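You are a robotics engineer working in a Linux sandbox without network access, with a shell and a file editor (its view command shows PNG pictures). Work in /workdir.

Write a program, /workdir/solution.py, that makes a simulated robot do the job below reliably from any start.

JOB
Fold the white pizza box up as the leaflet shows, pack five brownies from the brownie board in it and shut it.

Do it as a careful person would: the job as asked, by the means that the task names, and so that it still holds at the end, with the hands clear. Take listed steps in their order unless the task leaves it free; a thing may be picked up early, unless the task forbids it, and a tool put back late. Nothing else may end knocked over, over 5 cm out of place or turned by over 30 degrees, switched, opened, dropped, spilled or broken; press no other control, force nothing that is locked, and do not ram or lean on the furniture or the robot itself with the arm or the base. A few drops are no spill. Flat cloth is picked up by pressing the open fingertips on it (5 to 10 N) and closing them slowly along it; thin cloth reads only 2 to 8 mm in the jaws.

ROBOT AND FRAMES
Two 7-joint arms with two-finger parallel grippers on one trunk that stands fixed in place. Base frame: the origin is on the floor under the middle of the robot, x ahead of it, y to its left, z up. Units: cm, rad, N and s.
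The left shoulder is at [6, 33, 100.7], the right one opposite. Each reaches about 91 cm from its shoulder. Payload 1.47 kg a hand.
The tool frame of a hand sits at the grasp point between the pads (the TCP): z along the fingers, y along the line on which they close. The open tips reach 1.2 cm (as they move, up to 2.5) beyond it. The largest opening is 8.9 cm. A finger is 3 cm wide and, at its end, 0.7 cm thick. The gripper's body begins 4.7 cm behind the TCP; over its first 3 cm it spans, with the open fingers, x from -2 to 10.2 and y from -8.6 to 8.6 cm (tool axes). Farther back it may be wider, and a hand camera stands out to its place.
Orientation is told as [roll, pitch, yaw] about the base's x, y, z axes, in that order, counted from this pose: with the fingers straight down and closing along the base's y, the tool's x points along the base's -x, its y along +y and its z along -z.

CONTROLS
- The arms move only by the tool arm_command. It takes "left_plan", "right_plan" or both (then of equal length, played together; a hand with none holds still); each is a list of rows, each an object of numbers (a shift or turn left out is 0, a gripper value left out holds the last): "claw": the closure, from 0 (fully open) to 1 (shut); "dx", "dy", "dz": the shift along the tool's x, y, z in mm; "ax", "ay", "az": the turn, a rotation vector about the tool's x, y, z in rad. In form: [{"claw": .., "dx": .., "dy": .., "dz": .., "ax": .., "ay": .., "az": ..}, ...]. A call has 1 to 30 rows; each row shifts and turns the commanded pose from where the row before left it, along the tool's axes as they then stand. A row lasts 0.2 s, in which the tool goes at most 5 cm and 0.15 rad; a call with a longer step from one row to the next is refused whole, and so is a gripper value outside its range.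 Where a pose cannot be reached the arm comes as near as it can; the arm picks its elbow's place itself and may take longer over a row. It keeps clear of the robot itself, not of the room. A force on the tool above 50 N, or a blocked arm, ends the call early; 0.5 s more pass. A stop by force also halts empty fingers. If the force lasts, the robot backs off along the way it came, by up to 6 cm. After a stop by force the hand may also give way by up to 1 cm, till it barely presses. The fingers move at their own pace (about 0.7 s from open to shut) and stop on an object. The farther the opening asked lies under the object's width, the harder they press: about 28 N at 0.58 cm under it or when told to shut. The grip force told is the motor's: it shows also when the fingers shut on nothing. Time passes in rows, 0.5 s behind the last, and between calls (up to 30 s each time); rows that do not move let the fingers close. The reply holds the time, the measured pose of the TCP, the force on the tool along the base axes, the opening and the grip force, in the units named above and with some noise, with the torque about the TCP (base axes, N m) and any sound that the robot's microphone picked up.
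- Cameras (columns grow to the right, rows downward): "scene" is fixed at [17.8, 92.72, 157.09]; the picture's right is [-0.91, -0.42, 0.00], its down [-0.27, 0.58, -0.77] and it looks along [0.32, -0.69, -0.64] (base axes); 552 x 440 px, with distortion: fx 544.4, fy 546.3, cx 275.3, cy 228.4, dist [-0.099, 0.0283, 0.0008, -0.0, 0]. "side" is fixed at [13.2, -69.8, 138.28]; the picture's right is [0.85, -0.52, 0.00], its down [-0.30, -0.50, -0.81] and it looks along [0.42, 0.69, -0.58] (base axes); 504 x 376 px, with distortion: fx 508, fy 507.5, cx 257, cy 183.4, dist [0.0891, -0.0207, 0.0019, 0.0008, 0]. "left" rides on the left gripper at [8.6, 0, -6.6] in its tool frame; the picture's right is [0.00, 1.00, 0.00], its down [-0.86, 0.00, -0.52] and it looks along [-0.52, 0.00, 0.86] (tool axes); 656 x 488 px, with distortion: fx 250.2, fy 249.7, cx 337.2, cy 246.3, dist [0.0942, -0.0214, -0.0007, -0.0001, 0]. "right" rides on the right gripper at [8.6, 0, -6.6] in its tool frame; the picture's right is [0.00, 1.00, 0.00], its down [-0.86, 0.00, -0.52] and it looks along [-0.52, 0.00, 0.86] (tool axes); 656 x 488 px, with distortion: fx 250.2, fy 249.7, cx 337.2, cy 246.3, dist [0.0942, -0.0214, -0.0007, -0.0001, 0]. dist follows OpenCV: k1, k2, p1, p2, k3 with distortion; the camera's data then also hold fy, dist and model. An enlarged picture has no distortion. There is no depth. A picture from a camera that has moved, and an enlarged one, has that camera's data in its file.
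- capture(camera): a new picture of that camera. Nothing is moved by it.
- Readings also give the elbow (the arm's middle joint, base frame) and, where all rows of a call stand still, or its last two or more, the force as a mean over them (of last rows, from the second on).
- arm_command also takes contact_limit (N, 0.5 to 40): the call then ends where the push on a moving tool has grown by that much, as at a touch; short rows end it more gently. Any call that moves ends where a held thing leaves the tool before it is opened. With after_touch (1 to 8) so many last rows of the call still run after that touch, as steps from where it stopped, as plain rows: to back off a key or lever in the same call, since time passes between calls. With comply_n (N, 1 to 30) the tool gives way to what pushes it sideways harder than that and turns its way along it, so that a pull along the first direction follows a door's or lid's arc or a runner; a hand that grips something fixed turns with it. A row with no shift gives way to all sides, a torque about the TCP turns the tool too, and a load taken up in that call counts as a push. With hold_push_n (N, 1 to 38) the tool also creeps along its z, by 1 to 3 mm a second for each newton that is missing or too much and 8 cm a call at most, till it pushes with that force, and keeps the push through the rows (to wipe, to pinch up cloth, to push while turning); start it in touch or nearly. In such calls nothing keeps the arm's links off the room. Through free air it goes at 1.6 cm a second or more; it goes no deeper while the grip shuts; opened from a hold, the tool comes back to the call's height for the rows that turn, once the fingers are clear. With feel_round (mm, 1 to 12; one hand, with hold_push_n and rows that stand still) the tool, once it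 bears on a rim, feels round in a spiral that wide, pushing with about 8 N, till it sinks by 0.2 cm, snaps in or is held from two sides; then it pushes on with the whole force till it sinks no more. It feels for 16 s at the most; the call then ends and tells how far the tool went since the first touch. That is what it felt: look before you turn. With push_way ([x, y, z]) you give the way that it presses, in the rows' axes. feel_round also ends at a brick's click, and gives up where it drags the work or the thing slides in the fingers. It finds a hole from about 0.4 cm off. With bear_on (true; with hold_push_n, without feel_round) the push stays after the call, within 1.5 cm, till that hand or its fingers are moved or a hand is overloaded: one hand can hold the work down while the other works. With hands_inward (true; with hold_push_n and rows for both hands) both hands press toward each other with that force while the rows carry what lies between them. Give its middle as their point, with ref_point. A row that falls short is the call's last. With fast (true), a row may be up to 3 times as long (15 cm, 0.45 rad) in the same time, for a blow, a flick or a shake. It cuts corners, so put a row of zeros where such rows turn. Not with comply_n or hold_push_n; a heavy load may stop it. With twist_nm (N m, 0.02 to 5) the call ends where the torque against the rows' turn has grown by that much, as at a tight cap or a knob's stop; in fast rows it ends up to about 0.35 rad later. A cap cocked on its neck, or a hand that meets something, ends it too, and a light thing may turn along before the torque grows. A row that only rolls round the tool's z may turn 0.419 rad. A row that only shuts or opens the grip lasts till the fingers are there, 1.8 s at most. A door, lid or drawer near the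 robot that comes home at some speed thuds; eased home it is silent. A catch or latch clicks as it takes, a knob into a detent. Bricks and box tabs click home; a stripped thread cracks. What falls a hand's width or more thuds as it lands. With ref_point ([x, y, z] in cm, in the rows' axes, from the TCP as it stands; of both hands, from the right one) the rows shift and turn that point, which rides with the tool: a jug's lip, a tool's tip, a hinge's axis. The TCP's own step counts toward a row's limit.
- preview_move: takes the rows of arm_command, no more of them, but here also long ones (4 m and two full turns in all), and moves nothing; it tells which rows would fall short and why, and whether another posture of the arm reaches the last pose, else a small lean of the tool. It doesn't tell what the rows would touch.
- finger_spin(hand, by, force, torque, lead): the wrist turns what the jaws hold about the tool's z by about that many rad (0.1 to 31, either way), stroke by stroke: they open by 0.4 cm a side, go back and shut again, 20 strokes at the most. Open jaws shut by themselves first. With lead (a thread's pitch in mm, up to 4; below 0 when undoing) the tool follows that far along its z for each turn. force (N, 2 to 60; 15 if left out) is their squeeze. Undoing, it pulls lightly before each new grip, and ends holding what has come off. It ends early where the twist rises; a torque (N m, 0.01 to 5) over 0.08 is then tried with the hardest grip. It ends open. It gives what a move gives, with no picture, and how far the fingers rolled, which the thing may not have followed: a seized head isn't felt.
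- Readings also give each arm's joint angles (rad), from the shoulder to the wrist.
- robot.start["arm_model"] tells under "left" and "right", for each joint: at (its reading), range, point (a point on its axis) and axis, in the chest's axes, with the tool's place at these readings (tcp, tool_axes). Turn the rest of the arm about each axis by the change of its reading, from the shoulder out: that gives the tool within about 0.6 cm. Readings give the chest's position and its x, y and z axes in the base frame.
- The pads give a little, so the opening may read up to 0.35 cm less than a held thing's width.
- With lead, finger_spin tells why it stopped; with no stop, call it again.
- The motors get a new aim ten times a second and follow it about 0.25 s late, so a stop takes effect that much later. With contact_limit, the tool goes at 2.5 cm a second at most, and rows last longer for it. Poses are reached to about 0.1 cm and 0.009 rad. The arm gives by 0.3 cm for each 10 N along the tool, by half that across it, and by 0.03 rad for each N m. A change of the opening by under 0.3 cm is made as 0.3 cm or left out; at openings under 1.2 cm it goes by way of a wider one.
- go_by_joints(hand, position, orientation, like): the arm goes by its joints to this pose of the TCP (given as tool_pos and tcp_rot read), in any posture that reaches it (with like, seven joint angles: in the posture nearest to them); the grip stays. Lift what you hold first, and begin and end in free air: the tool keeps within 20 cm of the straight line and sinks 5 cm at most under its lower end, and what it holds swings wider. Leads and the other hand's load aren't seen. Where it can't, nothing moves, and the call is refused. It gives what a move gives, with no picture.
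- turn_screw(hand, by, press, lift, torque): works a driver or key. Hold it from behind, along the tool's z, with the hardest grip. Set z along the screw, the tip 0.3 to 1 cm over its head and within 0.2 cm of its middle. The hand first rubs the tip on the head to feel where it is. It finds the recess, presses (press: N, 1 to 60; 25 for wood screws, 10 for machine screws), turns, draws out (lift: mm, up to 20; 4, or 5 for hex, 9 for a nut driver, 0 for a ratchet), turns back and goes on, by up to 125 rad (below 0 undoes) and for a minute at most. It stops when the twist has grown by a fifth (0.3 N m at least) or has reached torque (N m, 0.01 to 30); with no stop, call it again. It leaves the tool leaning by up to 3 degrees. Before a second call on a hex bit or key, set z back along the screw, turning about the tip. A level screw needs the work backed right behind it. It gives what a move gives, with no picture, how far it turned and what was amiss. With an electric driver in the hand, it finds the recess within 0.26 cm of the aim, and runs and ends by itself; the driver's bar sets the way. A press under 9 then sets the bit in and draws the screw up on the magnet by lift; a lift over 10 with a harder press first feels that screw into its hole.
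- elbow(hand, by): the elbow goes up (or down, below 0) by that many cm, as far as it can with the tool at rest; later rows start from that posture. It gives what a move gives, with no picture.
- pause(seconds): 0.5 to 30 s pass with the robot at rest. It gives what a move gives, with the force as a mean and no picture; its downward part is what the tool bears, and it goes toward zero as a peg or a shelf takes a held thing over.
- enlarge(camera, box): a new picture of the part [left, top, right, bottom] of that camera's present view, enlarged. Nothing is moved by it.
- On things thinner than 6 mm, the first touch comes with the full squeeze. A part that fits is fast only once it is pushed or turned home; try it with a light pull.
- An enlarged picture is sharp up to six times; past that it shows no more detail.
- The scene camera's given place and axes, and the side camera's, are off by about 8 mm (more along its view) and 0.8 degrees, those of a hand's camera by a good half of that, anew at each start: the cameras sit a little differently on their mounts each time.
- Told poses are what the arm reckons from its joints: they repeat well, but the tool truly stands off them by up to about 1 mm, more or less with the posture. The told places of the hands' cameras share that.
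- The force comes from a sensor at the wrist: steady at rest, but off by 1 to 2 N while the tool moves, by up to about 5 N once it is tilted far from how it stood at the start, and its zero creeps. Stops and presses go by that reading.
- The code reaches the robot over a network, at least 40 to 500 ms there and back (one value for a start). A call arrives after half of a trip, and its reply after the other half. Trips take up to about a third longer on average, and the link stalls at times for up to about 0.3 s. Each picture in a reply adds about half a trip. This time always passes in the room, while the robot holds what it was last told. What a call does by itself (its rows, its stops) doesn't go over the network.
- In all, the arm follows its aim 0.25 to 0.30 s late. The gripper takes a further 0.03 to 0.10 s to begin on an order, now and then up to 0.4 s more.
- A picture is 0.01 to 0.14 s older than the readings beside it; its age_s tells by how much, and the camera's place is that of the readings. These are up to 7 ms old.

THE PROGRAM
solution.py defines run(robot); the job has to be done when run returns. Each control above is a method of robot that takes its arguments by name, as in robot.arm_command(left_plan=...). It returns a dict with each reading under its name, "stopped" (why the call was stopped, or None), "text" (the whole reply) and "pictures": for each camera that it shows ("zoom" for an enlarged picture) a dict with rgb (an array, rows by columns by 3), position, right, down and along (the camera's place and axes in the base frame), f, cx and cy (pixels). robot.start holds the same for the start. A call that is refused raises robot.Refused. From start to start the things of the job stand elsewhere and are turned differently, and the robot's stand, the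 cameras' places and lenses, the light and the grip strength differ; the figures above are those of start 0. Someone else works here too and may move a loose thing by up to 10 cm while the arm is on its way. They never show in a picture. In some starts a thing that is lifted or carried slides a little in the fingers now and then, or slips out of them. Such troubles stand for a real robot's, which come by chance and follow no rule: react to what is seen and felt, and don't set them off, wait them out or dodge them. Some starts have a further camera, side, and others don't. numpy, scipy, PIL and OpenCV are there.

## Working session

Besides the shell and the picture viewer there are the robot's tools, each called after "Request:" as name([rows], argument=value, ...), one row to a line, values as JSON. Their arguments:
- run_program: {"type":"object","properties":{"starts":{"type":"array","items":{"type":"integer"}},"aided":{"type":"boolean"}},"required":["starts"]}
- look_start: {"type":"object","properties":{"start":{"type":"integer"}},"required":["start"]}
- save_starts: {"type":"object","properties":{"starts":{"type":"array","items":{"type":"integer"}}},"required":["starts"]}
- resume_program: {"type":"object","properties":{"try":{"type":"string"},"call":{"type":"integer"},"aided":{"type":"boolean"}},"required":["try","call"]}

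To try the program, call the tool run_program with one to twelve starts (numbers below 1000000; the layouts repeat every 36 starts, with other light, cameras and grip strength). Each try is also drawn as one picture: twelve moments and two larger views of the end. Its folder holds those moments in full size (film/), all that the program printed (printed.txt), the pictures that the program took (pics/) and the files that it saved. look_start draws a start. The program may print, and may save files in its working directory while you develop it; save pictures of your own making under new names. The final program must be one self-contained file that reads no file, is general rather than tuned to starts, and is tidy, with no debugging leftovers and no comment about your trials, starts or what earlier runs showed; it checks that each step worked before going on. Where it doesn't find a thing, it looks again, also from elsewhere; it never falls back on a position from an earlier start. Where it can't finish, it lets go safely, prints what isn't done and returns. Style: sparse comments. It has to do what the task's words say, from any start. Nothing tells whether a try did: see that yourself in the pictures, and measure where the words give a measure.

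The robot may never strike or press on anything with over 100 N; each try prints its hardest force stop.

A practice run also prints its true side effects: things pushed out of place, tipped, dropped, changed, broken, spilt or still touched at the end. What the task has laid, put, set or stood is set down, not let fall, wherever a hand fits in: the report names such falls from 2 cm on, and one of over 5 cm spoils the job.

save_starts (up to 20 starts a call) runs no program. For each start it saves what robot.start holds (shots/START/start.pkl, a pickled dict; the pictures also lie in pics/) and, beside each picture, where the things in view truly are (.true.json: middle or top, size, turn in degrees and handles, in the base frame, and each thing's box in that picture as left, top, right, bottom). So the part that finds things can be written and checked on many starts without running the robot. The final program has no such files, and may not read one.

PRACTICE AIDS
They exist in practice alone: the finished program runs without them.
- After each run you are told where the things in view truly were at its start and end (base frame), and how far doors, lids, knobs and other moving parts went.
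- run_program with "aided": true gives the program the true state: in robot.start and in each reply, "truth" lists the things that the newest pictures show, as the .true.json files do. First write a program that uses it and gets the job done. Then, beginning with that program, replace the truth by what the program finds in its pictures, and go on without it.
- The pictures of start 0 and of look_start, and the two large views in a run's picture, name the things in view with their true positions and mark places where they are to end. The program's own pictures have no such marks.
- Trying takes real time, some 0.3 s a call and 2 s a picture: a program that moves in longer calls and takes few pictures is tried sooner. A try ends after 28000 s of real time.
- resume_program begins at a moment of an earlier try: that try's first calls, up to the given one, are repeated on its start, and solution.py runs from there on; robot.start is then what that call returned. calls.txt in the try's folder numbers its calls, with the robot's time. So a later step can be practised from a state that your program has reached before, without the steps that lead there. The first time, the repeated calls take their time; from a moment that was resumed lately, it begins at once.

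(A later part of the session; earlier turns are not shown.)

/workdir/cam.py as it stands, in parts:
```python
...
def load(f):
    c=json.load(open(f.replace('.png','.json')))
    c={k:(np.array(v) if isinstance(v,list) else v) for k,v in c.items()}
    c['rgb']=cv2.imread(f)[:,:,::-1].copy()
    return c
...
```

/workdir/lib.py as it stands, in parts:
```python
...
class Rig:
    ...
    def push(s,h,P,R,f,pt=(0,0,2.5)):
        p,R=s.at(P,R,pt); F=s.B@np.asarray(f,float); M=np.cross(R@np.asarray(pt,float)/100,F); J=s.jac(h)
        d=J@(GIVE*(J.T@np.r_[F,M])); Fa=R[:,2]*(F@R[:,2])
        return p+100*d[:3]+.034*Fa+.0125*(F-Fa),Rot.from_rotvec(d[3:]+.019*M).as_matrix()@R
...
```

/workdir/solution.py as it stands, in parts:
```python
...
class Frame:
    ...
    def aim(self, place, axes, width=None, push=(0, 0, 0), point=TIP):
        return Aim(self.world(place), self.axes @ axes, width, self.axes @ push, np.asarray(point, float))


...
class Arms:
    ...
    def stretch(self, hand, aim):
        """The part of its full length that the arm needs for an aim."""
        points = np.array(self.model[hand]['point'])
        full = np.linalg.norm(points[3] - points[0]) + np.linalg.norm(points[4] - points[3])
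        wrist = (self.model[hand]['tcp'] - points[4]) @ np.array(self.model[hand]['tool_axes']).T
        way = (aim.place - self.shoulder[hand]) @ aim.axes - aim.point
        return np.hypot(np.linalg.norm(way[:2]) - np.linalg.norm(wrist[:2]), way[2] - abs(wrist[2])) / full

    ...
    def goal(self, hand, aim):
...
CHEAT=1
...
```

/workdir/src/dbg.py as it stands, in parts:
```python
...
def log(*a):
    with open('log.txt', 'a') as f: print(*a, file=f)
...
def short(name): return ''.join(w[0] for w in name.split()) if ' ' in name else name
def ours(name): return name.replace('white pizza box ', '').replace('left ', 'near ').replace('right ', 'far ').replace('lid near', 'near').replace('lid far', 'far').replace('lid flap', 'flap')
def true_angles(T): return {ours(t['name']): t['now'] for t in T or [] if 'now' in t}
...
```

Request:
run_program(starts=[0,25,13,31], aided=true)

```text
start 0: the program crashed; ended at 0 s after 0 calls; force stops 0; side effects: none; picture: runs/056_start0/film.png
truly, at the start (base frame, cm): white pizza box middle [52.9, -4.7, 74.2], turned -4.0 degrees; brownie middle [63.2, -29.9, 76.1], turned 69.0 degrees; white pizza box inside top [53.0, -4.6, 74.3], turned -4.0 degrees; brownie middle [52.3, -32.7, 76.1], turned 60.0 degrees; brownie middle [46.3, -25.8, 76.2], turned 64.0 degrees; brownie middle [59.9, -36.5, 76.0], turned 62.0 degrees; brownie middle [55.5, -26.2, 76.2], turned 67.0 degrees; white pizza box back wall middle [53.8, 7.4, 74.1], turned to 0.0 degrees (shut 90.0, open 0.0); white pizza box left side middle [41.3, -3.9, 74.2], turned to -0.0 degrees (shut 90.0, open 0.0); white pizza box left back ear middle [42.2, 8.2, 74.1], turned to 0.0 degrees (shut 90.0, open 0.0); white pizza box right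 side middle [64.6, -5.6, 74.2], turned to 0.0 degrees (shut 90.0, open 0.0); white pizza box right back ear middle [65.5, 6.5, 74.1], turned to 0.0 degrees (shut 90.0, open 0.0); brownie board middle [53.9, -29.4, 74.7], turned 64.0 degrees; white pizza box front wall middle [52.0, -16.9, 74.2], turned to 0.0 degrees (shut 90.0, open 0.0); white pizza box lid middle [54.7, 19.1, 74.1], turned to 0.0 degrees (shut 90.0, open 0.0); white pizza box wall top middle [51.8, -19.8, 74.2], turned to -0.0 degrees (shut 90.0, open 0.0)
truly, at the end (base frame, cm): white pizza box middle [52.9, -4.7, 74.2], turned -4.0 degrees; brownie middle [63.2, -29.9, 76.1], turned 69.0 degrees; white pizza box inside top [53.0, -4.6, 74.3], turned -4.0 degrees; brownie middle [52.3, -32.7, 76.1], turned 60.0 degrees; brownie middle [46.3, -25.8, 76.2], turned 64.0 degrees; brownie middle [59.9, -36.5, 76.0], turned 62.0 degrees; brownie middle [55.5, -26.2, 76.2], turned 67.0 degrees; white pizza box back wall middle [53.8, 7.4, 74.1], turned to 0.0 degrees (shut 90.0, open 0.0); white pizza box left side middle [41.3, -3.9, 74.2], turned to -0.0 degrees (shut 90.0, open 0.0); white pizza box left back ear middle [42.2, 8.2, 74.1], turned to 0.0 degrees (shut 90.0, open 0.0); white pizza box right side middle [64.6, -5.6, 74.2], turned to 0.0 degrees (shut 90.0, open 0.0); white pizza box right back ear middle [65.5, 6.5, 74.1], turned to 0.0 degrees (shut 90.0, open 0.0); brownie board middle [53.9, -29.4, 74.7], turned 64.0 degrees; white pizza box front wall middle [52.0, -16.9, 74.2], turned to 0.0 degrees (shut 90.0, open 0.0); white pizza box lid middle [54.7, 19.1, 74.1], turned to 0.0 degrees (shut 90.0, open 0.0); white pizza box wall top middle [51.8, -19.8, 74.2], turned to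 -0.0 degrees (shut 90.0, open 0.0)
truly, parts that move: white pizza box back wall turns from 90 (shut) to 0 (open) degrees: 0 at the start, 0 to 0 on the way, 0 at the end; white pizza box left side turns from 90 (shut) to 0 (open) degrees: -0 at the start, -0 to -0 on the way, -0 at the end; white pizza box left back ear turns from 90 (shut) to 0 (open) degrees: 0 at the start, 0 to 0 on the way, 0 at the end; white pizza box right side turns from 90 (shut) to 0 (open) degrees: 0 at the start, 0 to 0 on the way, 0 at the end; white pizza box right back ear turns from 90 (shut) to 0 (open) degrees: 0 at the start, 0 to 0 on the way, 0 at the end; white pizza box front wall turns from 90 (shut) to 0 (open) degrees: 0 at the start, 0 to 0 on the way, 0 at the end; white pizza box lid turns from 90 (shut) to 0 (open) degrees: 0 at the start, 0 to 0 on the way, 0 at the end; white pizza box wall top turns from 90 (shut) to 0 (open) degrees: -0 at the start, -0 to -0 on the way, -0 at the end
Traceback (most recent call last):
  File "solution.py", line 1328, in run
    try: _run(robot)
         ~~~~^^^^^^^
  File "solution.py", line 1213, in run
    step()
    ~~~~^^
  File "solution.py", line 1322, in go
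    D.step = name; save_state(s, i); log(f'== {i} {name} call {D.n} robot {s.arms.reading["time"]:.0f}s real {_time.time()-D.t0:.0f}s'); step()
                                     ~~~^^^^^^^^^^^^^^^^^^^^^^^^^^^^^^^^^^^^^^^^^^^^^^^^^^^^^^^^^^^^^^^^^^^^^^^^^^^^^^^^^^^^^^^^^^^^^^^
  File "solution.py", line 1233, in log
    with open('log.txt', 'a') as f: print(*a, file=f)
                                    ~~~~~^^^^^^^^^^^^
TypeError: print() got an unexpected keyword argument 'file'

During handling of the above exception, another exception occurred:

Traceback (most recent call last):
  File "solution.py", line 1330, in run
    except Exception: log(traceback.format_exc()); raise
                      ~~~^^^^^^^^^^^^^^^^^^^^^^^^
  File "solution.py", line 1233, in log
    with open('log.txt', 'a') as f: print(*a, file=f)
                                    ~~~~~^^^^^^^^^^^^
TypeError: print() got an unexpected keyword argument 'file'

start 25: the program crashed; ended at 0 s after 0 calls; force stops 0; side effects: none; picture: runs/056_start25/film.png
truly, at the start (base frame, cm): white pizza box middle [61.0, 0.5, 74.2], turned 38.0 degrees; brownie middle [68.0, -24.4, 76.1], turned -81.0 degrees; white pizza box inside top [60.9, 0.6, 74.3], turned 38.0 degrees; brownie middle [69.6, -31.5, 76.0], turned -74.0 degrees; brownie middle [59.7, -26.3, 76.1], turned -79.0 degrees; brownie middle [77.1, -26.0, 76.0], turned -77.0 degrees; brownie middle [61.4, -33.4, 76.0], turned -72.0 degrees; white pizza box left back ear middle [44.3, 3.0, 74.2], turned to 0.0 degrees (shut 90.0, open 0.0); white pizza box back wall middle [53.5, 10.2, 74.2], turned to 0.0 degrees (shut 90.0, open 0.0); white pizza box left lid wing middle [37.7, 13.2, 74.1], turned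 to 0.0 degrees (shut 90.0, open 0.0); white pizza box lid middle [46.3, 19.4, 74.2], turned to -0.0 degrees (shut 90.0, open 0.0); white pizza box left side middle [51.7, -6.7, 74.1], turned to 0.0 degrees (shut 90.0, open 0.0); white pizza box right back ear middle [62.8, 17.3, 74.2], turned to 0.0 degrees (shut 90.0, open 0.0); white pizza box right lid wing middle [54.6, 26.2, 74.2], turned to 0.0 degrees (shut 90.0, open 0.0); white pizza box lid flap middle [39.5, 28.3, 74.1], turned to 0.0 degrees (shut 90.0, open 0.0); white pizza box right side middle [70.2, 7.6, 74.2], turned to -0.0 degrees (shut 90.0, open 0.0)
truly, at the end (base frame, cm): white pizza box middle [61.0, 0.5, 74.2], turned 38.0 degrees; brownie middle [68.0, -24.4, 76.1], turned -81.0 degrees; white pizza box inside top [60.9, 0.6, 74.3], turned 38.0 degrees; brownie middle [69.6, -31.5, 76.0], turned -74.0 degrees; brownie middle [59.7, -26.3, 76.1], turned -79.0 degrees; brownie middle [77.1, -26.0, 76.0], turned -77.0 degrees; brownie middle [61.4, -33.4, 76.0], turned -72.0 degrees; white pizza box left back ear middle [44.3, 3.0, 74.2], turned to 0.0 degrees (shut 90.0, open 0.0); white pizza box back wall middle [53.5, 10.2, 74.2], turned to 0.0 degrees (shut 90.0, open 0.0); white pizza box left lid wing middle [37.7, 13.2, 74.1], turned to 0.0 degrees (shut 90.0, open 0.0); white pizza box lid middle [46.3, 19.4, 74.2], turned to -0.0 degrees (shut 90.0, open 0.0); white pizza box left side middle [51.7, -6.7, 74.1], turned to 0.0 degrees (shut 90.0, open 0.0); white pizza box right back ear middle [62.8, 17.3, 74.2], turned to 0.0 degrees (shut 90.0, open 0.0); white pizza box right lid wing middle [54.6, 26.2, 74.2], turned to 0.0 degrees (shut 90.0, open 0.0); white pizza box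 lid flap middle [39.5, 28.3, 74.1], turned to 0.0 degrees (shut 90.0, open 0.0); white pizza box right side middle [70.2, 7.6, 74.2], turned to -0.0 degrees (shut 90.0, open 0.0)
truly, parts that move: white pizza box left back ear turns from 90 (shut) to 0 (open) degrees: 0 at the start, 0 to 0 on the way, 0 at the end; white pizza box back wall turns from 90 (shut) to 0 (open) degrees: 0 at the start, 0 to 0 on the way, 0 at the end; white pizza box left lid wing turns from 90 (shut) to 0 (open) degrees: 0 at the start, 0 to 0 on the way, 0 at the end; white pizza box lid turns from 90 (shut) to 0 (open) degrees: -0 at the start, -0 to -0 on the way, -0 at the end; white pizza box left side turns from 90 (shut) to 0 (open) degrees: 0 at the start, 0 to 0 on the way, 0 at the end; white pizza box right back ear turns from 90 (shut) to 0 (open) degrees: 0 at the start, 0 to 0 on the way, 0 at the end; white pizza box right lid wing turns from 90 (shut) to 0 (open) degrees: 0 at the start, 0 to 0 on the way, 0 at the end; white pizza box lid flap turns from 90 (shut) to 0 (open) degrees: 0 at the start, 0 to 0 on the way, 0 at the end
Traceback (most recent call last):
  File "solution.py", line 1328, in run
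    try: _run(robot)
         ~~~~^^^^^^^
  File "solution.py", line 1213, in run
    step()
    ~~~~^^
  File "solution.py", line 1322, in go
    D.step = name; save_state(s, i); log(f'== {i} {name} call {D.n} robot {s.arms.reading["time"]:.0f}s real {_time.time()-D.t0:.0f}s'); step()
                                     ~~~^^^^^^^^^^^^^^^^^^^^^^^^^^^^^^^^^^^^^^^^^^^^^^^^^^^^^^^^^^^^^^^^^^^^^^^^^^^^^^^^^^^^^^^^^^^^^^^
  File "solution.py", line 1233, in log
    with open('log.txt', 'a') as f: print(*a, file=f)
                                    ~~~~~^^^^^^^^^^^^
TypeError: print() got an unexpected keyword argument 'file'

During handling of the above exception, another exception occurred:

Traceback (most recent call last):
  File "solution.py", line 1330, in run
    except Exception: log(traceback.format_exc()); raise
                      ~~~^^^^^^^^^^^^^^^^^^^^^^^^
  File "solution.py", line 1233, in log
    with open('log.txt', 'a') as f: print(*a, file=f)
                                    ~~~~~^^^^^^^^^^^^
TypeError: print() got an unexpected keyword argument 'file'

start 13: the program crashed; ended at 0 s after 0 calls; force stops 0; side effects: none; picture: runs/056_start13/film.png
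truly, at the start (base frame, cm): white pizza box middle [64.8, -1.0, 74.2], turned -3.0 degrees; brownie middle [64.7, -25.4, 76.1], turned 71.0 degrees; white pizza box inside top [64.8, -0.8, 74.3], turned -3.0 degrees; brownie middle [79.5, -34.5, 76.0], turned 69.0 degrees; brownie middle [74.0, -24.7, 76.1], turned 73.0 degrees; brownie middle [71.5, -31.7, 76.0], turned 67.0 degrees; brownie middle [82.0, -27.5, 76.1], turned 76.0 degrees; white pizza box left side middle [53.1, -0.5, 74.2], turned to -0.0 degrees (shut 90.0, open 0.0); white pizza box left back ear middle [53.6, 11.7, 74.2], turned to 0.0 degrees (shut 90.0, open 0.0); white pizza box left front ear middle [52.5, -12.7, 74.2], turned to -0.0 degrees (shut 90.0, open 0.0); white pizza box inner wall middle [63.9, -19.0, 74.1], turned to -0.0 degrees (shut 90.0, open 0.0); white pizza box wall top middle [64.1, -16.1, 74.2], turned to -0.0 degrees (shut 90.0, open 0.0); brownie board middle [72.7, -28.2, 74.7], turned 71.0 degrees; white pizza box left lid wing middle [55.2, 23.7, 74.2], turned to 0.0 degrees (shut 90.0, open 0.0); white pizza box back wall middle [65.3, 11.2, 74.2], turned to 0.0 degrees (shut 90.0, open 0.0); white pizza box front wall middle [64.2, -13.2, 74.2], turned to 0.0 degrees (shut 90.0, open 0.0)
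truly, at the end (base frame, cm): white pizza box middle [64.8, -1.0, 74.2], turned -3.0 degrees; brownie middle [64.7, -25.4, 76.1], turned 71.0 degrees; white pizza box inside top [64.8, -0.8, 74.3], turned -3.0 degrees; brownie middle [79.5, -34.5, 76.0], turned 69.0 degrees; brownie middle [74.0, -24.7, 76.1], turned 73.0 degrees; brownie middle [71.5, -31.7, 76.0], turned 67.0 degrees; brownie middle [82.0, -27.5, 76.1], turned 76.0 degrees; white pizza box left side middle [53.1, -0.5, 74.2], turned to -0.0 degrees (shut 90.0, open 0.0); white pizza box left back ear middle [53.6, 11.7, 74.2], turned to 0.0 degrees (shut 90.0, open 0.0); white pizza box left front ear middle [52.5, -12.7, 74.2], turned to -0.0 degrees (shut 90.0, open 0.0); white pizza box inner wall middle [63.9, -19.0, 74.1], turned to -0.0 degrees (shut 90.0, open 0.0); white pizza box wall top middle [64.1, -16.1, 74.2], turned to -0.0 degrees (shut 90.0, open 0.0); brownie board middle [72.7, -28.2, 74.7], turned 71.0 degrees; white pizza box left lid wing middle [55.2, 23.7, 74.2], turned to 0.0 degrees (shut 90.0, open 0.0); white pizza box back wall middle [65.3, 11.2, 74.2], turned to 0.0 degrees (shut 90.0, open 0.0); white pizza box front wall middle [64.2, -13.2, 74.2], turned to 0.0 degrees (shut 90.0, open 0.0)
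truly, parts that move: white pizza box left side turns from 90 (shut) to 0 (open) degrees: -0 at the start, -0 to -0 on the way, -0 at the end; white pizza box left back ear turns from 90 (shut) to 0 (open) degrees: 0 at the start, 0 to 0 on the way, 0 at the end; white pizza box left front ear turns from 90 (shut) to 0 (open) degrees: -0 at the start, -0 to -0 on the way, -0 at the end; white pizza box inner wall turns from 90 (shut) to 0 (open) degrees: -0 at the start, -0 to -0 on the way, -0 at the end; white pizza box wall top turns from 90 (shut) to 0 (open) degrees: -0 at the start, -0 to -0 on the way, -0 at the end; white pizza box left lid wing turns from 90 (shut) to 0 (open) degrees: 0 at the start, 0 to 0 on the way, 0 at the end; white pizza box back wall turns from 90 (shut) to 0 (open) degrees: 0 at the start, 0 to 0 on the way, 0 at the end; white pizza box front wall turns from 90 (shut) to 0 (open) degrees: 0 at the start, 0 to 0 on the way, 0 at the end
Traceback (most recent call last):
  File "solution.py", line 1328, in run
    try: _run(robot)
         ~~~~^^^^^^^
  File "solution.py", line 1213, in run
    step()
    ~~~~^^
  File "solution.py", line 1322, in go
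    D.step = name; save_state(s, i); log(f'== {i} {name} call {D.n} robot {s.arms.reading["time"]:.0f}s real {_time.time()-D.t0:.0f}s'); step()
                                     ~~~^^^^^^^^^^^^^^^^^^^^^^^^^^^^^^^^^^^^^^^^^^^^^^^^^^^^^^^^^^^^^^^^^^^^^^^^^^^^^^^^^^^^^^^^^^^^^^^
  File "solution.py", line 1233, in log
    with open('log.txt', 'a') as f: print(*a, file=f)
                                    ~~~~~^^^^^^^^^^^^
TypeError: print() got an unexpected keyword argument 'file'

During handling of the above exception, another exception occurred:

Traceback (most recent call last):
  File "solution.py", line 1330, in run
    except Exception: log(traceback.format_exc()); raise
                      ~~~^^^^^^^^^^^^^^^^^^^^^^^^
  File "solution.py", line 1233, in log
    with open('log.txt', 'a') as f: print(*a, file=f)
                                    ~~~~~^^^^^^^^^^^^
TypeError: print() got an unexpected keyword argument 'file'

start 31: the program crashed; ended at 0 s after 0 calls; force stops 0; side effects: none; picture: runs/056_start31/film.png
truly, at the start (base frame, cm): white pizza box middle [46.2, 9.4, 74.1], turned -25.0 degrees; brownie middle [61.0, -28.1, 75.9], turned -98.0 degrees; white pizza box inside top [46.3, 9.5, 74.3], turned -25.0 degrees; brownie middle [44.7, -21.9, 75.9], turned -101.0 degrees; brownie middle [52.0, -30.5, 75.9], turned -96.0 degrees; brownie middle [43.6, -29.2, 75.9], turned -93.0 degrees; brownie middle [53.1, -23.2, 75.9], turned -102.0 degrees; brownie board middle [52.6, -26.8, 74.5], turned -98.0 degrees; white pizza box front wall middle [41.2, -1.8, 74.1], turned to -0.0 degrees (shut 90.0, open 0.0); white pizza box left front ear middle [30.5, 3.1, 74.1], turned to -0.0 degrees (shut 90.0, open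 0.0); white pizza box left side middle [35.6, 14.2, 74.1], turned to 0.0 degrees (shut 90.0, open 0.0); white pizza box wall top middle [40.0, -4.4, 74.1], turned to -0.0 degrees (shut 90.0, open 0.0); white pizza box inner wall middle [38.8, -7.0, 74.1], turned to 0.0 degrees (shut 90.0, open 0.0); white pizza box right front ear middle [51.8, -6.6, 74.1], turned to -0.0 degrees (shut 90.0, open 0.0); white pizza box right side middle [56.9, 4.5, 74.1], turned to 0.0 degrees (shut 90.0, open 0.0); white pizza box back wall middle [51.3, 20.5, 74.1], turned to -0.0 degrees (shut 90.0, open 0.0)
truly, at the end (base frame, cm): white pizza box middle [46.2, 9.4, 74.1], turned -25.0 degrees; brownie middle [61.0, -28.1, 75.9], turned -98.0 degrees; white pizza box inside top [46.3, 9.5, 74.3], turned -25.0 degrees; brownie middle [44.7, -21.9, 75.9], turned -101.0 degrees; brownie middle [52.0, -30.5, 75.9], turned -96.0 degrees; brownie middle [43.6, -29.2, 75.9], turned -93.0 degrees; brownie middle [53.1, -23.2, 75.9], turned -102.0 degrees; brownie board middle [52.6, -26.8, 74.5], turned -98.0 degrees; white pizza box front wall middle [41.2, -1.8, 74.1], turned to -0.0 degrees (shut 90.0, open 0.0); white pizza box left front ear middle [30.5, 3.1, 74.1], turned to -0.0 degrees (shut 90.0, open 0.0); white pizza box left side middle [35.6, 14.2, 74.1], turned to 0.0 degrees (shut 90.0, open 0.0); white pizza box wall top middle [40.0, -4.4, 74.1], turned to -0.0 degrees (shut 90.0, open 0.0); white pizza box inner wall middle [38.8, -7.0, 74.1], turned to 0.0 degrees (shut 90.0, open 0.0); white pizza box right front ear middle [51.8, -6.6, 74.1], turned to -0.0 degrees (shut 90.0, open 0.0); white pizza box right side middle [56.9, 4.5, 74.1], turned to 0.0 degrees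 (shut 90.0, open 0.0); white pizza box back wall middle [51.3, 20.5, 74.1], turned to -0.0 degrees (shut 90.0, open 0.0)
truly, parts that move: white pizza box front wall turns from 90 (shut) to 0 (open) degrees: -0 at the start, -0 to -0 on the way, -0 at the end; white pizza box left front ear turns from 90 (shut) to 0 (open) degrees: -0 at the start, -0 to -0 on the way, -0 at the end; white pizza box left side turns from 90 (shut) to 0 (open) degrees: 0 at the start, 0 to 0 on the way, 0 at the end; white pizza box wall top turns from 90 (shut) to 0 (open) degrees: -0 at the start, -0 to -0 on the way, -0 at the end; white pizza box inner wall turns from 90 (shut) to 0 (open) degrees: 0 at the start, 0 to 0 on the way, 0 at the end; white pizza box right front ear turns from 90 (shut) to 0 (open) degrees: -0 at the start, -0 to -0 on the way, -0 at the end; white pizza box right side turns from 90 (shut) to 0 (open) degrees: 0 at the start, 0 to 0 on the way, 0 at the end; white pizza box back wall turns from 90 (shut) to 0 (open) degrees: -0 at the start, -0 to -0 on the way, -0 at the end
Traceback (most recent call last):
  File "solution.py", line 1328, in run
    try: _run(robot)
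         ~~~~^^^^^^^
  File "solution.py", line 1213, in run
    step()
    ~~~~^^
  File "solution.py", line 1322, in go
    D.step = name; save_state(s, i); log(f'== {i} {name} call {D.n} robot {s.arms.reading["time"]:.0f}s real {_time.time()-D.t0:.0f}s'); step()
                                     ~~~^^^^^^^^^^^^^^^^^^^^^^^^^^^^^^^^^^^^^^^^^^^^^^^^^^^^^^^^^^^^^^^^^^^^^^^^^^^^^^^^^^^^^^^^^^^^^^^
  File "solution.py", line 1233, in log
    with open('log.txt', 'a') as f: print(*a, file=f)
                                    ~~~~~^^^^^^^^^^^^
TypeError: print() got an unexpected keyword argument 'file'

During handling of the above exception, another exception occurred:

Traceback (most recent call last):
  File "solution.py", line 1330, in run
    except Exception: log(traceback.format_exc()); raise
                      ~~~^^^^^^^^^^^^^^^^^^^^^^^^
  File "solution.py", line 1233, in log
    with open('log.txt', 'a') as f: print(*a, file=f)
                                    ~~~~~^^^^^^^^^^^^
TypeError: print() got an unexpected keyword argument 'file'
```

```bash
cd /workdir; sed -i "s/with open('log.txt', 'a') as f: print(\*a, file=f)/with open('log.txt', 'a') as f: _print(*a, file=f)/" src/dbg.py; cat > mock.py <<'E'
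# kinematic smoke test of solution.py (debug build): no physics, every act is run once
import pickle,runpy,os,sys,numpy as np,shutil
from scipy.spatial.transform import Rotation as Rot
G=runpy.run_path('/workdir/solution.py')['run'].__globals__
st=pickle.load(open('/workdir/shots/24/start.pkl','rb')); shutil.rmtree('/tmp/mock',ignore_errors=True); os.makedirs('/tmp/mock'); os.chdir('/tmp/mock')
R0=np.diag([-1.,1,-1]); push={'left':np.zeros(3),'right':np.zeros(3)}
class Robot:
    class Refused(Exception): pass
    start=st
    def __init__(s): s.r={k:v for k,v in st.items() if k!='pictures'}
    def arm_command(s,contact_limit=None,**p):
        r=dict(s.r); r['stopped']=None
        assert len({len(v) for v in p.values()})==1
        for k,rows in p.items():
            h=k[:-5]; P=np.array(r[h+'_tool_pos']); R=Rot.from_euler('xyz',r[h+'_tcp_rot']).as_matrix()@R0; assert 1<=len(rows)<=30
            for w in rows:
                d=np.array([w[x] for x in('dx','dy','dz')])/10; a=np.array([w[x] for x in('ax','ay','az')]); assert np.linalg.norm(d)<=5 and np.linalg.norm(a)<=.15,(d,a)
                P=P+R@d; R=R@Rot.from_rotvec(a).as_matrix()
                if 'claw' in w: r[h+'_width']=max(8.9*(1-w['claw']),.3 if h=='left' else .96)
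            r[h+'_tool_pos']=list(P); r[h+'_tcp_rot']=list(Rot.from_matrix(R@R0).as_euler('xyz')); r[h+'_force']=list(-push[h])
            stt=G['to_state'](P,R); q=list(r[h+'_joint angles']); q[6]=(stt[5]-np.pi-np.arctan2(P[1]-(33 if h=='left' else -33),P[0]-6))*(1 if h=='left' else -1); r[h+'_joint angles']=q
        r['time']+=.2*len(rows)+.7; r['text']='heard: click' if push['left'][2]<-30 else ''
        if contact_limit: r['stopped']="row's line"
        s.r=r; return r
    def pause(s,seconds): s.r=dict(s.r,time=s.r['time']+seconds); return s.r
    def capture(s,camera): return dict(s.r,pictures={camera:st['pictures'][camera]})
A,J,B=G['Arms'],G['Job'],G['Box']; goal=A.goal
def g2(s,h,aim):
    push[h]=aim.push; k=s.stretch(h,aim)
    if k>.985: G['log']('   STRETCH',h,round(k,3))
    return goal(s,h,aim._replace(push=0*aim.push))
A.goal=g2
cal=J.calibrate
def c2(s,views,height): s.box.frame=G['Frame']((51.8,9.7,74)); cal(s,views[:2],height); return True
J.calibrate=c2; J.feel_height=(lambda f: lambda s:(f(s),74.)[1])(J.feel_height)
TT=G['TableTop']; ti=TT.__init__; TT.__init__=lambda s,v,b: ti(s,v[:2],b)
fol=B.follow
def f2(s,views,creases=()):
    keep=s.frame,dict(s.angles)
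    if not hasattr(B,'once') and creases: B.once=1; fol(s,views,creases)
    s.frame,s.angles=keep; return True
B.follow=f2
fb=G['find_brownies']; n=[0]
def b2(views,middle,span,levels):
    F=G['Frame']; fb(views,middle,(3,3),levels)
    if span[0]==13: return [F(middle,10)]
    if span[0]==12: n[0]+=1; return [] if n[0]==1 else [F(np.add(middle,(i,0,0))) for i in range(5)]
    return [F((50+7*i,-27,75),10) for i in range(5)]
G['find_brownies']=b2; G['LAST']=99; G['CHEAT']=0
G['run'](Robot()); os.system("grep -E '^==|STRETCH|PRINT' log.txt | uniq -c | cut -c5-")
E
./M cheat=1 last=1; python3 mock.py 2>&1 | tail -40
```

```text
Tue Dec 29 04:45:36 2026
  1 == 0 find the flat box call 0 robot 0s real 0s
  1 == 1 lay it out call 14 robot 16s real 4s
  1 == 2 near side up call 14 robot 16s real 4s
  1 == 3 far side up call 29 robot 44s real 5s
  1 == 4 near front ear in call 44 robot 67s real 5s
  1 == 5 far front ear in call 55 robot 90s real 6s
  1 == 6 edge of the front up call 66 robot 111s real 6s
  1 == 7 front wall up and locked call 81 robot 129s real 6s
  1 == 8 make room for the lid call 111 robot 179s real 6s
  1 == 9 back ears in call 111 robot 179s real 6s
  1 == 10 flap up call 126 robot 211s real 6s
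  1 == 11 near wing up call 141 robot 233s real 7s
  1 == 12 far wing up call 157 robot 263s real 7s
  1 == 13 back wall up call 173 robot 290s real 7s
  1 == 14 pack five brownies call 187 robot 315s real 7s
  1 == 15 shut the lid call 239 robot 395s real 8s
  1 PRINT The box is folded, holds five brownies and is shut.
  1 == end call 259 robot 432s real 8s
The box is folded, holds five brownies and is shut.
```

```bash
cd /workdir; ./M cheat=1 last=7
```

```text
Tue Dec 29 04:45:53 2026
```

Request:
run_program(starts=[25,13,31], aided=true)

```text
start 25: the program crashed; ended at 36 s after 15 calls; force stops 0; side effects: none; picture: runs/057_start25/film.png
truly, at the start (base frame, cm): white pizza box middle [61.0, 0.5, 74.2], turned 38.0 degrees; brownie middle [68.0, -24.4, 76.1], turned -81.0 degrees; white pizza box inside top [60.9, 0.6, 74.3], turned 38.0 degrees; brownie middle [69.6, -31.5, 76.0], turned -74.0 degrees; brownie middle [59.7, -26.3, 76.1], turned -79.0 degrees; brownie middle [77.1, -26.0, 76.0], turned -77.0 degrees; brownie middle [61.4, -33.4, 76.0], turned -72.0 degrees; white pizza box left back ear middle [44.3, 3.0, 74.2], turned to 0.0 degrees (shut 90.0, open 0.0); white pizza box back wall middle [53.5, 10.2, 74.2], turned to 0.0 degrees (shut 90.0, open 0.0); white pizza box left lid wing middle [37.7, 13.2, 74.1], turned to 0.0 degrees (shut 90.0, open 0.0); white pizza box lid middle [46.3, 19.4, 74.2], turned to -0.0 degrees (shut 90.0, open 0.0); white pizza box left side middle [51.7, -6.7, 74.1], turned to 0.0 degrees (shut 90.0, open 0.0); white pizza box right back ear middle [62.8, 17.3, 74.2], turned to 0.0 degrees (shut 90.0, open 0.0); white pizza box right lid wing middle [54.6, 26.2, 74.2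], turned to 0.0 degrees (shut 90.0, open 0.0); white pizza box lid flap middle [39.5, 28.3, 74.1], turned to 0.0 degrees (shut 90.0, open 0.0); white pizza box right side middle [70.2, 7.6, 74.2], turned to -0.0 degrees (shut 90.0, open 0.0)
truly, at the end (base frame, cm): white pizza box middle [61.0, 0.5, 74.2], turned 38.0 degrees; brownie middle [68.0, -24.4, 76.1], turned -81.0 degrees; white pizza box inside top [60.9, 0.6, 74.3], turned 38.0 degrees; brownie middle [69.6, -31.5, 76.0], turned -74.0 degrees; brownie middle [59.7, -26.3, 76.1], turned -79.0 degrees; brownie middle [77.1, -26.0, 76.0], turned -77.0 degrees; brownie middle [61.4, -33.4, 76.0], turned -72.0 degrees; white pizza box wall top middle [70.2, -11.5, 74.2], turned to -0.0 degrees (shut 90.0, open 0.0); white pizza box front wall middle [68.4, -9.2, 74.2], turned to 0.0 degrees (shut 90.0, open 0.0); white pizza box inner wall middle [71.9, -13.7, 74.2], turned to -0.0 degrees (shut 90.0, open 0.0); white pizza box back wall middle [53.5, 10.2, 74.2], turned to -0.0 degrees (shut 90.0, open 0.0); white pizza box lid middle [46.3, 19.4, 74.2], turned to -0.0 degrees (shut 90.0, open 0.0); white pizza box right front ear middle [77.7, -2.1, 74.2], turned to -0.0 degrees (shut 90.0, open 0.0); white pizza box right back ear middle [62.8, 17.3, 74.2], turned to 0.0 degrees (shut 90.0, open 0.0); white pizza box right lid wing middle [54.6, 26.2, 74.2], turned to -0.0 degrees (shut 90.0, open 0.0); white pizza box left front ear middle [59.2, -16.4, 74.2], turned to -0.0 degrees (shut 90.0, open 0.0)
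truly, parts that move: white pizza box left back ear turns from 90 (shut) to 0 (open) degrees: 0 at the start, 0 to 0 on the way, -0 at the end; white pizza box back wall turns from 90 (shut) to 0 (open) degrees: 0 at the start, 0 to 0 on the way, -0 at the end; white pizza box left lid wing turns from 90 (shut) to 0 (open) degrees: 0 at the start, 0 to 0 on the way, 0 at the end; white pizza box lid turns from 90 (shut) to 0 (open) degrees: -0 at the start, -0 to -0 on the way, -0 at the end; white pizza box left side turns from 90 (shut) to 0 (open) degrees: 0 at the start, 0 to 0 on the way, 0 at the end; white pizza box right back ear turns from 90 (shut) to 0 (open) degrees: 0 at the start, 0 to 0 on the way, 0 at the end; white pizza box right lid wing turns from 90 (shut) to 0 (open) degrees: 0 at the start, 0 to 0 on the way, -0 at the end; white pizza box lid flap turns from 90 (shut) to 0 (open) degrees: 0 at the start, 0 to 0 on the way, 0 at the end
Traceback (most recent call last):
  File "solution.py", line 1328, in run
    try: _run(robot)
         ~~~~^^^^^^^
  File "solution.py", line 1213, in run
    step()
    ~~~~^^
  File "solution.py", line 1322, in go
    D.step = name; save_state(s, i); log(f'== {i} {name} call {D.n} robot {s.arms.reading["time"]:.0f}s real {_time.time()-D.t0:.0f}s'); step()
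                                                                                                                                         ~~~~^^
  File "solution.py", line 721, in survey
    self.look((180, 180))
    ~~~~~~~~~^^^^^^^^^^^^
  File "solution.py", line 701, in look
    if self.box.follow([self.view(hand) for hand in HANDS], creases):
       ~~~~~~~~~~~~~~~^^^^^^^^^^^^^^^^^^^^^^^^^^^^^^^^^^^^^^^^^^^^^^
  File "solution.py", line 1285, in follow
    if abs(v - s.angles[k]) > 4: s.angles[k] = v
               ~~~~~~~~^^^
KeyError: 'far lid wing'

start 13: the program crashed; ended at 21 s after 14 calls; force stops 0; side effects: none; picture: runs/057_start13/film.png
truly, at the start (base frame, cm): white pizza box middle [64.8, -1.0, 74.2], turned -3.0 degrees; brownie middle [64.7, -25.4, 76.1], turned 71.0 degrees; white pizza box inside top [64.8, -0.8, 74.3], turned -3.0 degrees; brownie middle [79.5, -34.5, 76.0], turned 69.0 degrees; brownie middle [74.0, -24.7, 76.1], turned 73.0 degrees; brownie middle [71.5, -31.7, 76.0], turned 67.0 degrees; brownie middle [82.0, -27.5, 76.1], turned 76.0 degrees; white pizza box left side middle [53.1, -0.5, 74.2], turned to -0.0 degrees (shut 90.0, open 0.0); white pizza box left back ear middle [53.6, 11.7, 74.2], turned to 0.0 degrees (shut 90.0, open 0.0); white pizza box left front ear middle [52.5, -12.7, 74.2], turned to -0.0 degrees (shut 90.0, open 0.0); white pizza box inner wall middle [63.9, -19.0, 74.1], turned to -0.0 degrees (shut 90.0, open 0.0); white pizza box wall top middle [64.1, -16.1, 74.2], turned to -0.0 degrees (shut 90.0, open 0.0); brownie board middle [72.7, -28.2, 74.7], turned 71.0 degrees; white pizza box left lid wing middle [55.2, 23.7, 74.2], turned to 0.0 degrees (shut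 90.0, open 0.0); white pizza box back wall middle [65.3, 11.2, 74.2], turned to 0.0 degrees (shut 90.0, open 0.0); white pizza box front wall middle [64.2, -13.2, 74.2], turned to 0.0 degrees (shut 90.0, open 0.0)
truly, at the end (base frame, cm): white pizza box middle [64.8, -1.0, 74.2], turned -3.0 degrees; brownie middle [64.7, -25.4, 76.1], turned 71.0 degrees; white pizza box inside top [64.8, -0.8, 74.3], turned -3.0 degrees; brownie middle [79.5, -34.5, 76.0], turned 69.0 degrees; brownie middle [74.0, -24.7, 76.2], turned 73.0 degrees; brownie middle [71.5, -31.7, 76.0], turned 67.0 degrees; brownie middle [82.0, -27.5, 76.1], turned 76.0 degrees; white pizza box wall top middle [64.1, -16.1, 74.2], turned to -0.0 degrees (shut 90.0, open 0.0); white pizza box front wall middle [64.2, -13.2, 74.2], turned to 0.0 degrees (shut 90.0, open 0.0); white pizza box inner wall middle [63.9, -19.0, 74.2], turned to -0.0 degrees (shut 90.0, open 0.0); white pizza box back wall middle [65.3, 11.2, 74.2], turned to 0.0 degrees (shut 90.0, open 0.0); white pizza box lid middle [65.9, 22.9, 74.2], turned to -0.0 degrees (shut 90.0, open 0.0); white pizza box right front ear middle [75.9, -13.8, 74.2], turned to 0.0 degrees (shut 90.0, open 0.0); white pizza box right back ear middle [77.0, 10.6, 74.2], turned to 0.0 degrees (shut 90.0, open 0.0); white pizza box right lid wing middle [76.6, 22.7, 74.1], turned to 0.0 degrees (shut 90.0, open 0.0); brownie board middle [72.7, -28.2, 74.7], turned 71.0 degrees
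truly, parts that move: white pizza box left side turns from 90 (shut) to 0 (open) degrees: -0 at the start, -0 to -0 on the way, -0 at the end; white pizza box left back ear turns from 90 (shut) to 0 (open) degrees: 0 at the start, 0 to 0 on the way, 0 at the end; white pizza box left front ear turns from 90 (shut) to 0 (open) degrees: -0 at the start, -0 to -0 on the way, 0 at the end; white pizza box inner wall turns from 90 (shut) to 0 (open) degrees: -0 at the start, -0 to -0 on the way, -0 at the end; white pizza box wall top turns from 90 (shut) to 0 (open) degrees: -0 at the start, -0 to -0 on the way, -0 at the end; white pizza box left lid wing turns from 90 (shut) to 0 (open) degrees: 0 at the start, 0 to 0 on the way, -0 at the end; white pizza box back wall turns from 90 (shut) to 0 (open) degrees: 0 at the start, 0 to 0 on the way, 0 at the end; white pizza box front wall turns from 90 (shut) to 0 (open) degrees: 0 at the start, 0 to 0 on the way, 0 at the end
Traceback (most recent call last):
  File "solution.py", line 1328, in run
    try: _run(robot)
         ~~~~^^^^^^^
  File "solution.py", line 1213, in run
    step()
    ~~~~^^
  File "solution.py", line 1322, in go
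    D.step = name; save_state(s, i); log(f'== {i} {name} call {D.n} robot {s.arms.reading["time"]:.0f}s real {_time.time()-D.t0:.0f}s'); step()
                                                                                                                                         ~~~~^^
  File "solution.py", line 721, in survey
    self.look((180, 180))
    ~~~~~~~~~^^^^^^^^^^^^
  File "solution.py", line 701, in look
    if self.box.follow([self.view(hand) for hand in HANDS], creases):
       ~~~~~~~~~~~~~~~^^^^^^^^^^^^^^^^^^^^^^^^^^^^^^^^^^^^^^^^^^^^^^
  File "solution.py", line 1285, in follow
    if abs(v - s.angles[k]) > 4: s.angles[k] = v
               ~~~~~~~~^^^
KeyError: 'far lid wing'

start 31: the program crashed; ended at 23 s after 14 calls; force stops 0; side effects: none; picture: runs/057_start31/film.png
truly, at the start (base frame, cm): white pizza box middle [46.2, 9.4, 74.1], turned -25.0 degrees; brownie middle [61.0, -28.1, 75.9], turned -98.0 degrees; white pizza box inside top [46.3, 9.5, 74.3], turned -25.0 degrees; brownie middle [44.7, -21.9, 75.9], turned -101.0 degrees; brownie middle [52.0, -30.5, 75.9], turned -96.0 degrees; brownie middle [43.6, -29.2, 75.9], turned -93.0 degrees; brownie middle [53.1, -23.2, 75.9], turned -102.0 degrees; brownie board middle [52.6, -26.8, 74.5], turned -98.0 degrees; white pizza box front wall middle [41.2, -1.8, 74.1], turned to -0.0 degrees (shut 90.0, open 0.0); white pizza box left front ear middle [30.5, 3.1, 74.1], turned to -0.0 degrees (shut 90.0, open 0.0); white pizza box left side middle [35.6, 14.2, 74.1], turned to 0.0 degrees (shut 90.0, open 0.0); white pizza box wall top middle [40.0, -4.4, 74.1], turned to -0.0 degrees (shut 90.0, open 0.0); white pizza box inner wall middle [38.8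, -7.0, 74.1], turned to 0.0 degrees (shut 90.0, open 0.0); white pizza box right front ear middle [51.8, -6.6, 74.1], turned to -0.0 degrees (shut 90.0, open 0.0); white pizza box right side middle [56.9, 4.5, 74.1], turned to 0.0 degrees (shut 90.0, open 0.0); white pizza box back wall middle [51.3, 20.5, 74.1], turned to -0.0 degrees (shut 90.0, open 0.0)
truly, at the end (base frame, cm): white pizza box middle [46.2, 9.3, 74.1], turned -25.0 degrees; brownie middle [61.0, -28.1, 75.9], turned -98.0 degrees; white pizza box inside top [46.3, 9.5, 74.3], turned -25.0 degrees; brownie middle [44.7, -21.9, 75.9], turned -101.0 degrees; brownie middle [52.0, -30.5, 75.9], turned -96.0 degrees; brownie middle [43.6, -29.2, 75.9], turned -93.0 degrees; brownie middle [53.1, -23.2, 75.9], turned -102.0 degrees; white pizza box wall top middle [39.9, -4.4, 74.2], turned to -0.0 degrees (shut 90.0, open 0.0); white pizza box front wall middle [41.1, -1.8, 74.2], turned to 0.0 degrees (shut 90.0, open 0.0); white pizza box inner wall middle [38.7, -7.0, 74.2], turned to -0.0 degrees (shut 90.0, open 0.0); white pizza box back wall middle [51.3, 20.5, 74.1], turned to 0.0 degrees (shut 90.0, open 0.0); white pizza box lid middle [56.1, 31.1, 74.1], turned to -0.0 degrees (shut 90.0, open 0.0); white pizza box right front ear middle [51.8, -6.7, 74.2], turned to 0.0 degrees (shut 90.0, open 0.0); white pizza box right back ear middle [61.9, 15.6, 74.2], turned to 0.0 degrees (shut 90.0, open 0.0); white pizza box right lid wing middle [66.0, 27.0, 74.2], turned to 0.0 degrees (shut 90.0, open 0.0); white pizza box left front ear middle [30.5, 3.1, 74.2], turned to 0.0 degrees (shut 90.0, open 0.0)
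truly, parts that move: white pizza box front wall turns from 90 (shut) to 0 (open) degrees: -0 at the start, -0 to -0 on the way, 0 at the end; white pizza box left front ear turns from 90 (shut) to 0 (open) degrees: -0 at the start, -0 to -0 on the way, 0 at the end; white pizza box left side turns from 90 (shut) to 0 (open) degrees: 0 at the start, 0 to 0 on the way, 0 at the end; white pizza box wall top turns from 90 (shut) to 0 (open) degrees: -0 at the start, -0 to -0 on the way, -0 at the end; white pizza box inner wall turns from 90 (shut) to 0 (open) degrees: 0 at the start, 0 to 0 on the way, -0 at the end; white pizza box right front ear turns from 90 (shut) to 0 (open) degrees: -0 at the start, -0 to -0 on the way, 0 at the end; white pizza box right side turns from 90 (shut) to 0 (open) degrees: 0 at the start, 0 to 0 on the way, 0 at the end; white pizza box back wall turns from 90 (shut) to 0 (open) degrees: -0 at the start, -0 to -0 on the way, 0 at the end
Traceback (most recent call last):
  File "solution.py", line 1328, in run
    try: _run(robot)
         ~~~~^^^^^^^
  File "solution.py", line 1213, in run
    step()
    ~~~~^^
  File "solution.py", line 1322, in go
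    D.step = name; save_state(s, i); log(f'== {i} {name} call {D.n} robot {s.arms.reading["time"]:.0f}s real {_time.time()-D.t0:.0f}s'); step()
                                                                                                                                         ~~~~^^
  File "solution.py", line 721, in survey
    self.look((180, 180))
    ~~~~~~~~~^^^^^^^^^^^^
  File "solution.py", line 701, in look
    if self.box.follow([self.view(hand) for hand in HANDS], creases):
       ~~~~~~~~~~~~~~~^^^^^^^^^^^^^^^^^^^^^^^^^^^^^^^^^^^^^^^^^^^^^^
  File "solution.py", line 1285, in follow
    if abs(v - s.angles[k]) > 4: s.angles[k] = v
               ~~~~~~~~^^^
KeyError: 'far lid wing'
```

```bash
cd /workdir; for d in runs/057*; do echo $d; grep -E '^==|LOOK|PRINT|MOVED|CHEAT' $d/log.txt | cut -c1-200; done
```

```text
runs/057_start13
== 0 find the flat box call 0 robot 0s real 0s
  LOOK True 222/251 0.2s at [64.68 -1.08 74.09] -2.5 true ([64.8, -1.0, 74.2], -3.0) 
runs/057_start25
== 0 find the flat box call 0 robot 0s real 0s
  LOOK True 243/252 0.3s at [60.96  0.44 73.69] 37.6 true ([61.0, 0.5, 74.2], 38.0) 
runs/057_start31
== 0 find the flat box call 0 robot 0s real 0s
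  LOOK True 241/250 0.3s at [46.25  9.27 73.78] -24.5 true ([46.2, 9.3, 74.1], -25.0) 
```

```bash
cd /workdir; sed -i "s/.replace('lid near', 'near').replace('lid far', 'far').replace('lid flap', 'flap')/.replace('lid wing', 'wing').replace('lid flap', 'flap')/; s/log(traceback.format_exc()); raise/log('PRINT CRASH', traceback.format_exc())/" src/dbg.py; ./M cheat=1 last=7; cat runs/057_start25/log.txt | head -14
cat > S <<'E'
#!/bin/bash
# ./S [run] [pattern]: summary of a run's logs
cd /workdir; r=${1:-$(ls runs | tail -1 | cut -c1-3)}
for d in runs/$r*; do echo "#### $d"; grep -E "${2:-^== end|LOOK|PRINT|MOVED|CHEAT|Error|BROWN}" $d/log.txt | cut -c1-${3:-210}; done
E
cat > T <<'E'
#!/bin/bash
# ./T run start step: the log of one step
awk -v s="$3" '/^== /{p=($2==s)} p' /workdir/runs/$1_start$2/log.txt | cut -c1-${4:-190}
E
chmod +x S T
```

```text
Tue Dec 29 04:47:01 2026
== 0 find the flat box call 0 robot 0s real 0s
[2] 10 l(45.53 15.92 26.34) F(0 0 0) w8.89 r(37.76 -25.96 30.05) F(0 -1 0) w8.89  
[3] 13 l(47.96 24.01 22.94) F(-0 -0 0) w0.00 r(47.93 -7.87 23.05) F(0 -0 -0) w0.00  
[6] 18 l(47.97 24.05 18.95) F(-0 0 0) w0.00 r(47.96 -7.97 19.03) F(-0 -0 0) w0.00  
[9] 26 r(0.01 -3.84 2.04) F(-0 -1 -0) w0.00  
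[10] 28 r(-0.01 -3.92 0.52) F(-0 1 1) w0.00  stopped in row 8 (right hand): the force on the tool changed by as much as was asked; the 
[11] 30 r(0.00 -3.92 0.51) F(-0 1 8) w0.00  
[12] 32 r(-0.02 -3.97 9.95) F(0 0 0) w0.00  
[13] 35 l(3.00 17.04 17.06) F(-0 0 -0) w0.00 r(2.81 -14.98 16.87) F(-0 1 0) w0.00  
  LOOK True 243/252 0.3s at [60.96  0.44 73.69] 37.6 true ([61.0, 0.5, 74.2], 38.0) 
Traceback (most recent call last):
  File "solution.py", line 1328, in run
    try: _run(robot)
         ~~~~^^^^^^^
```

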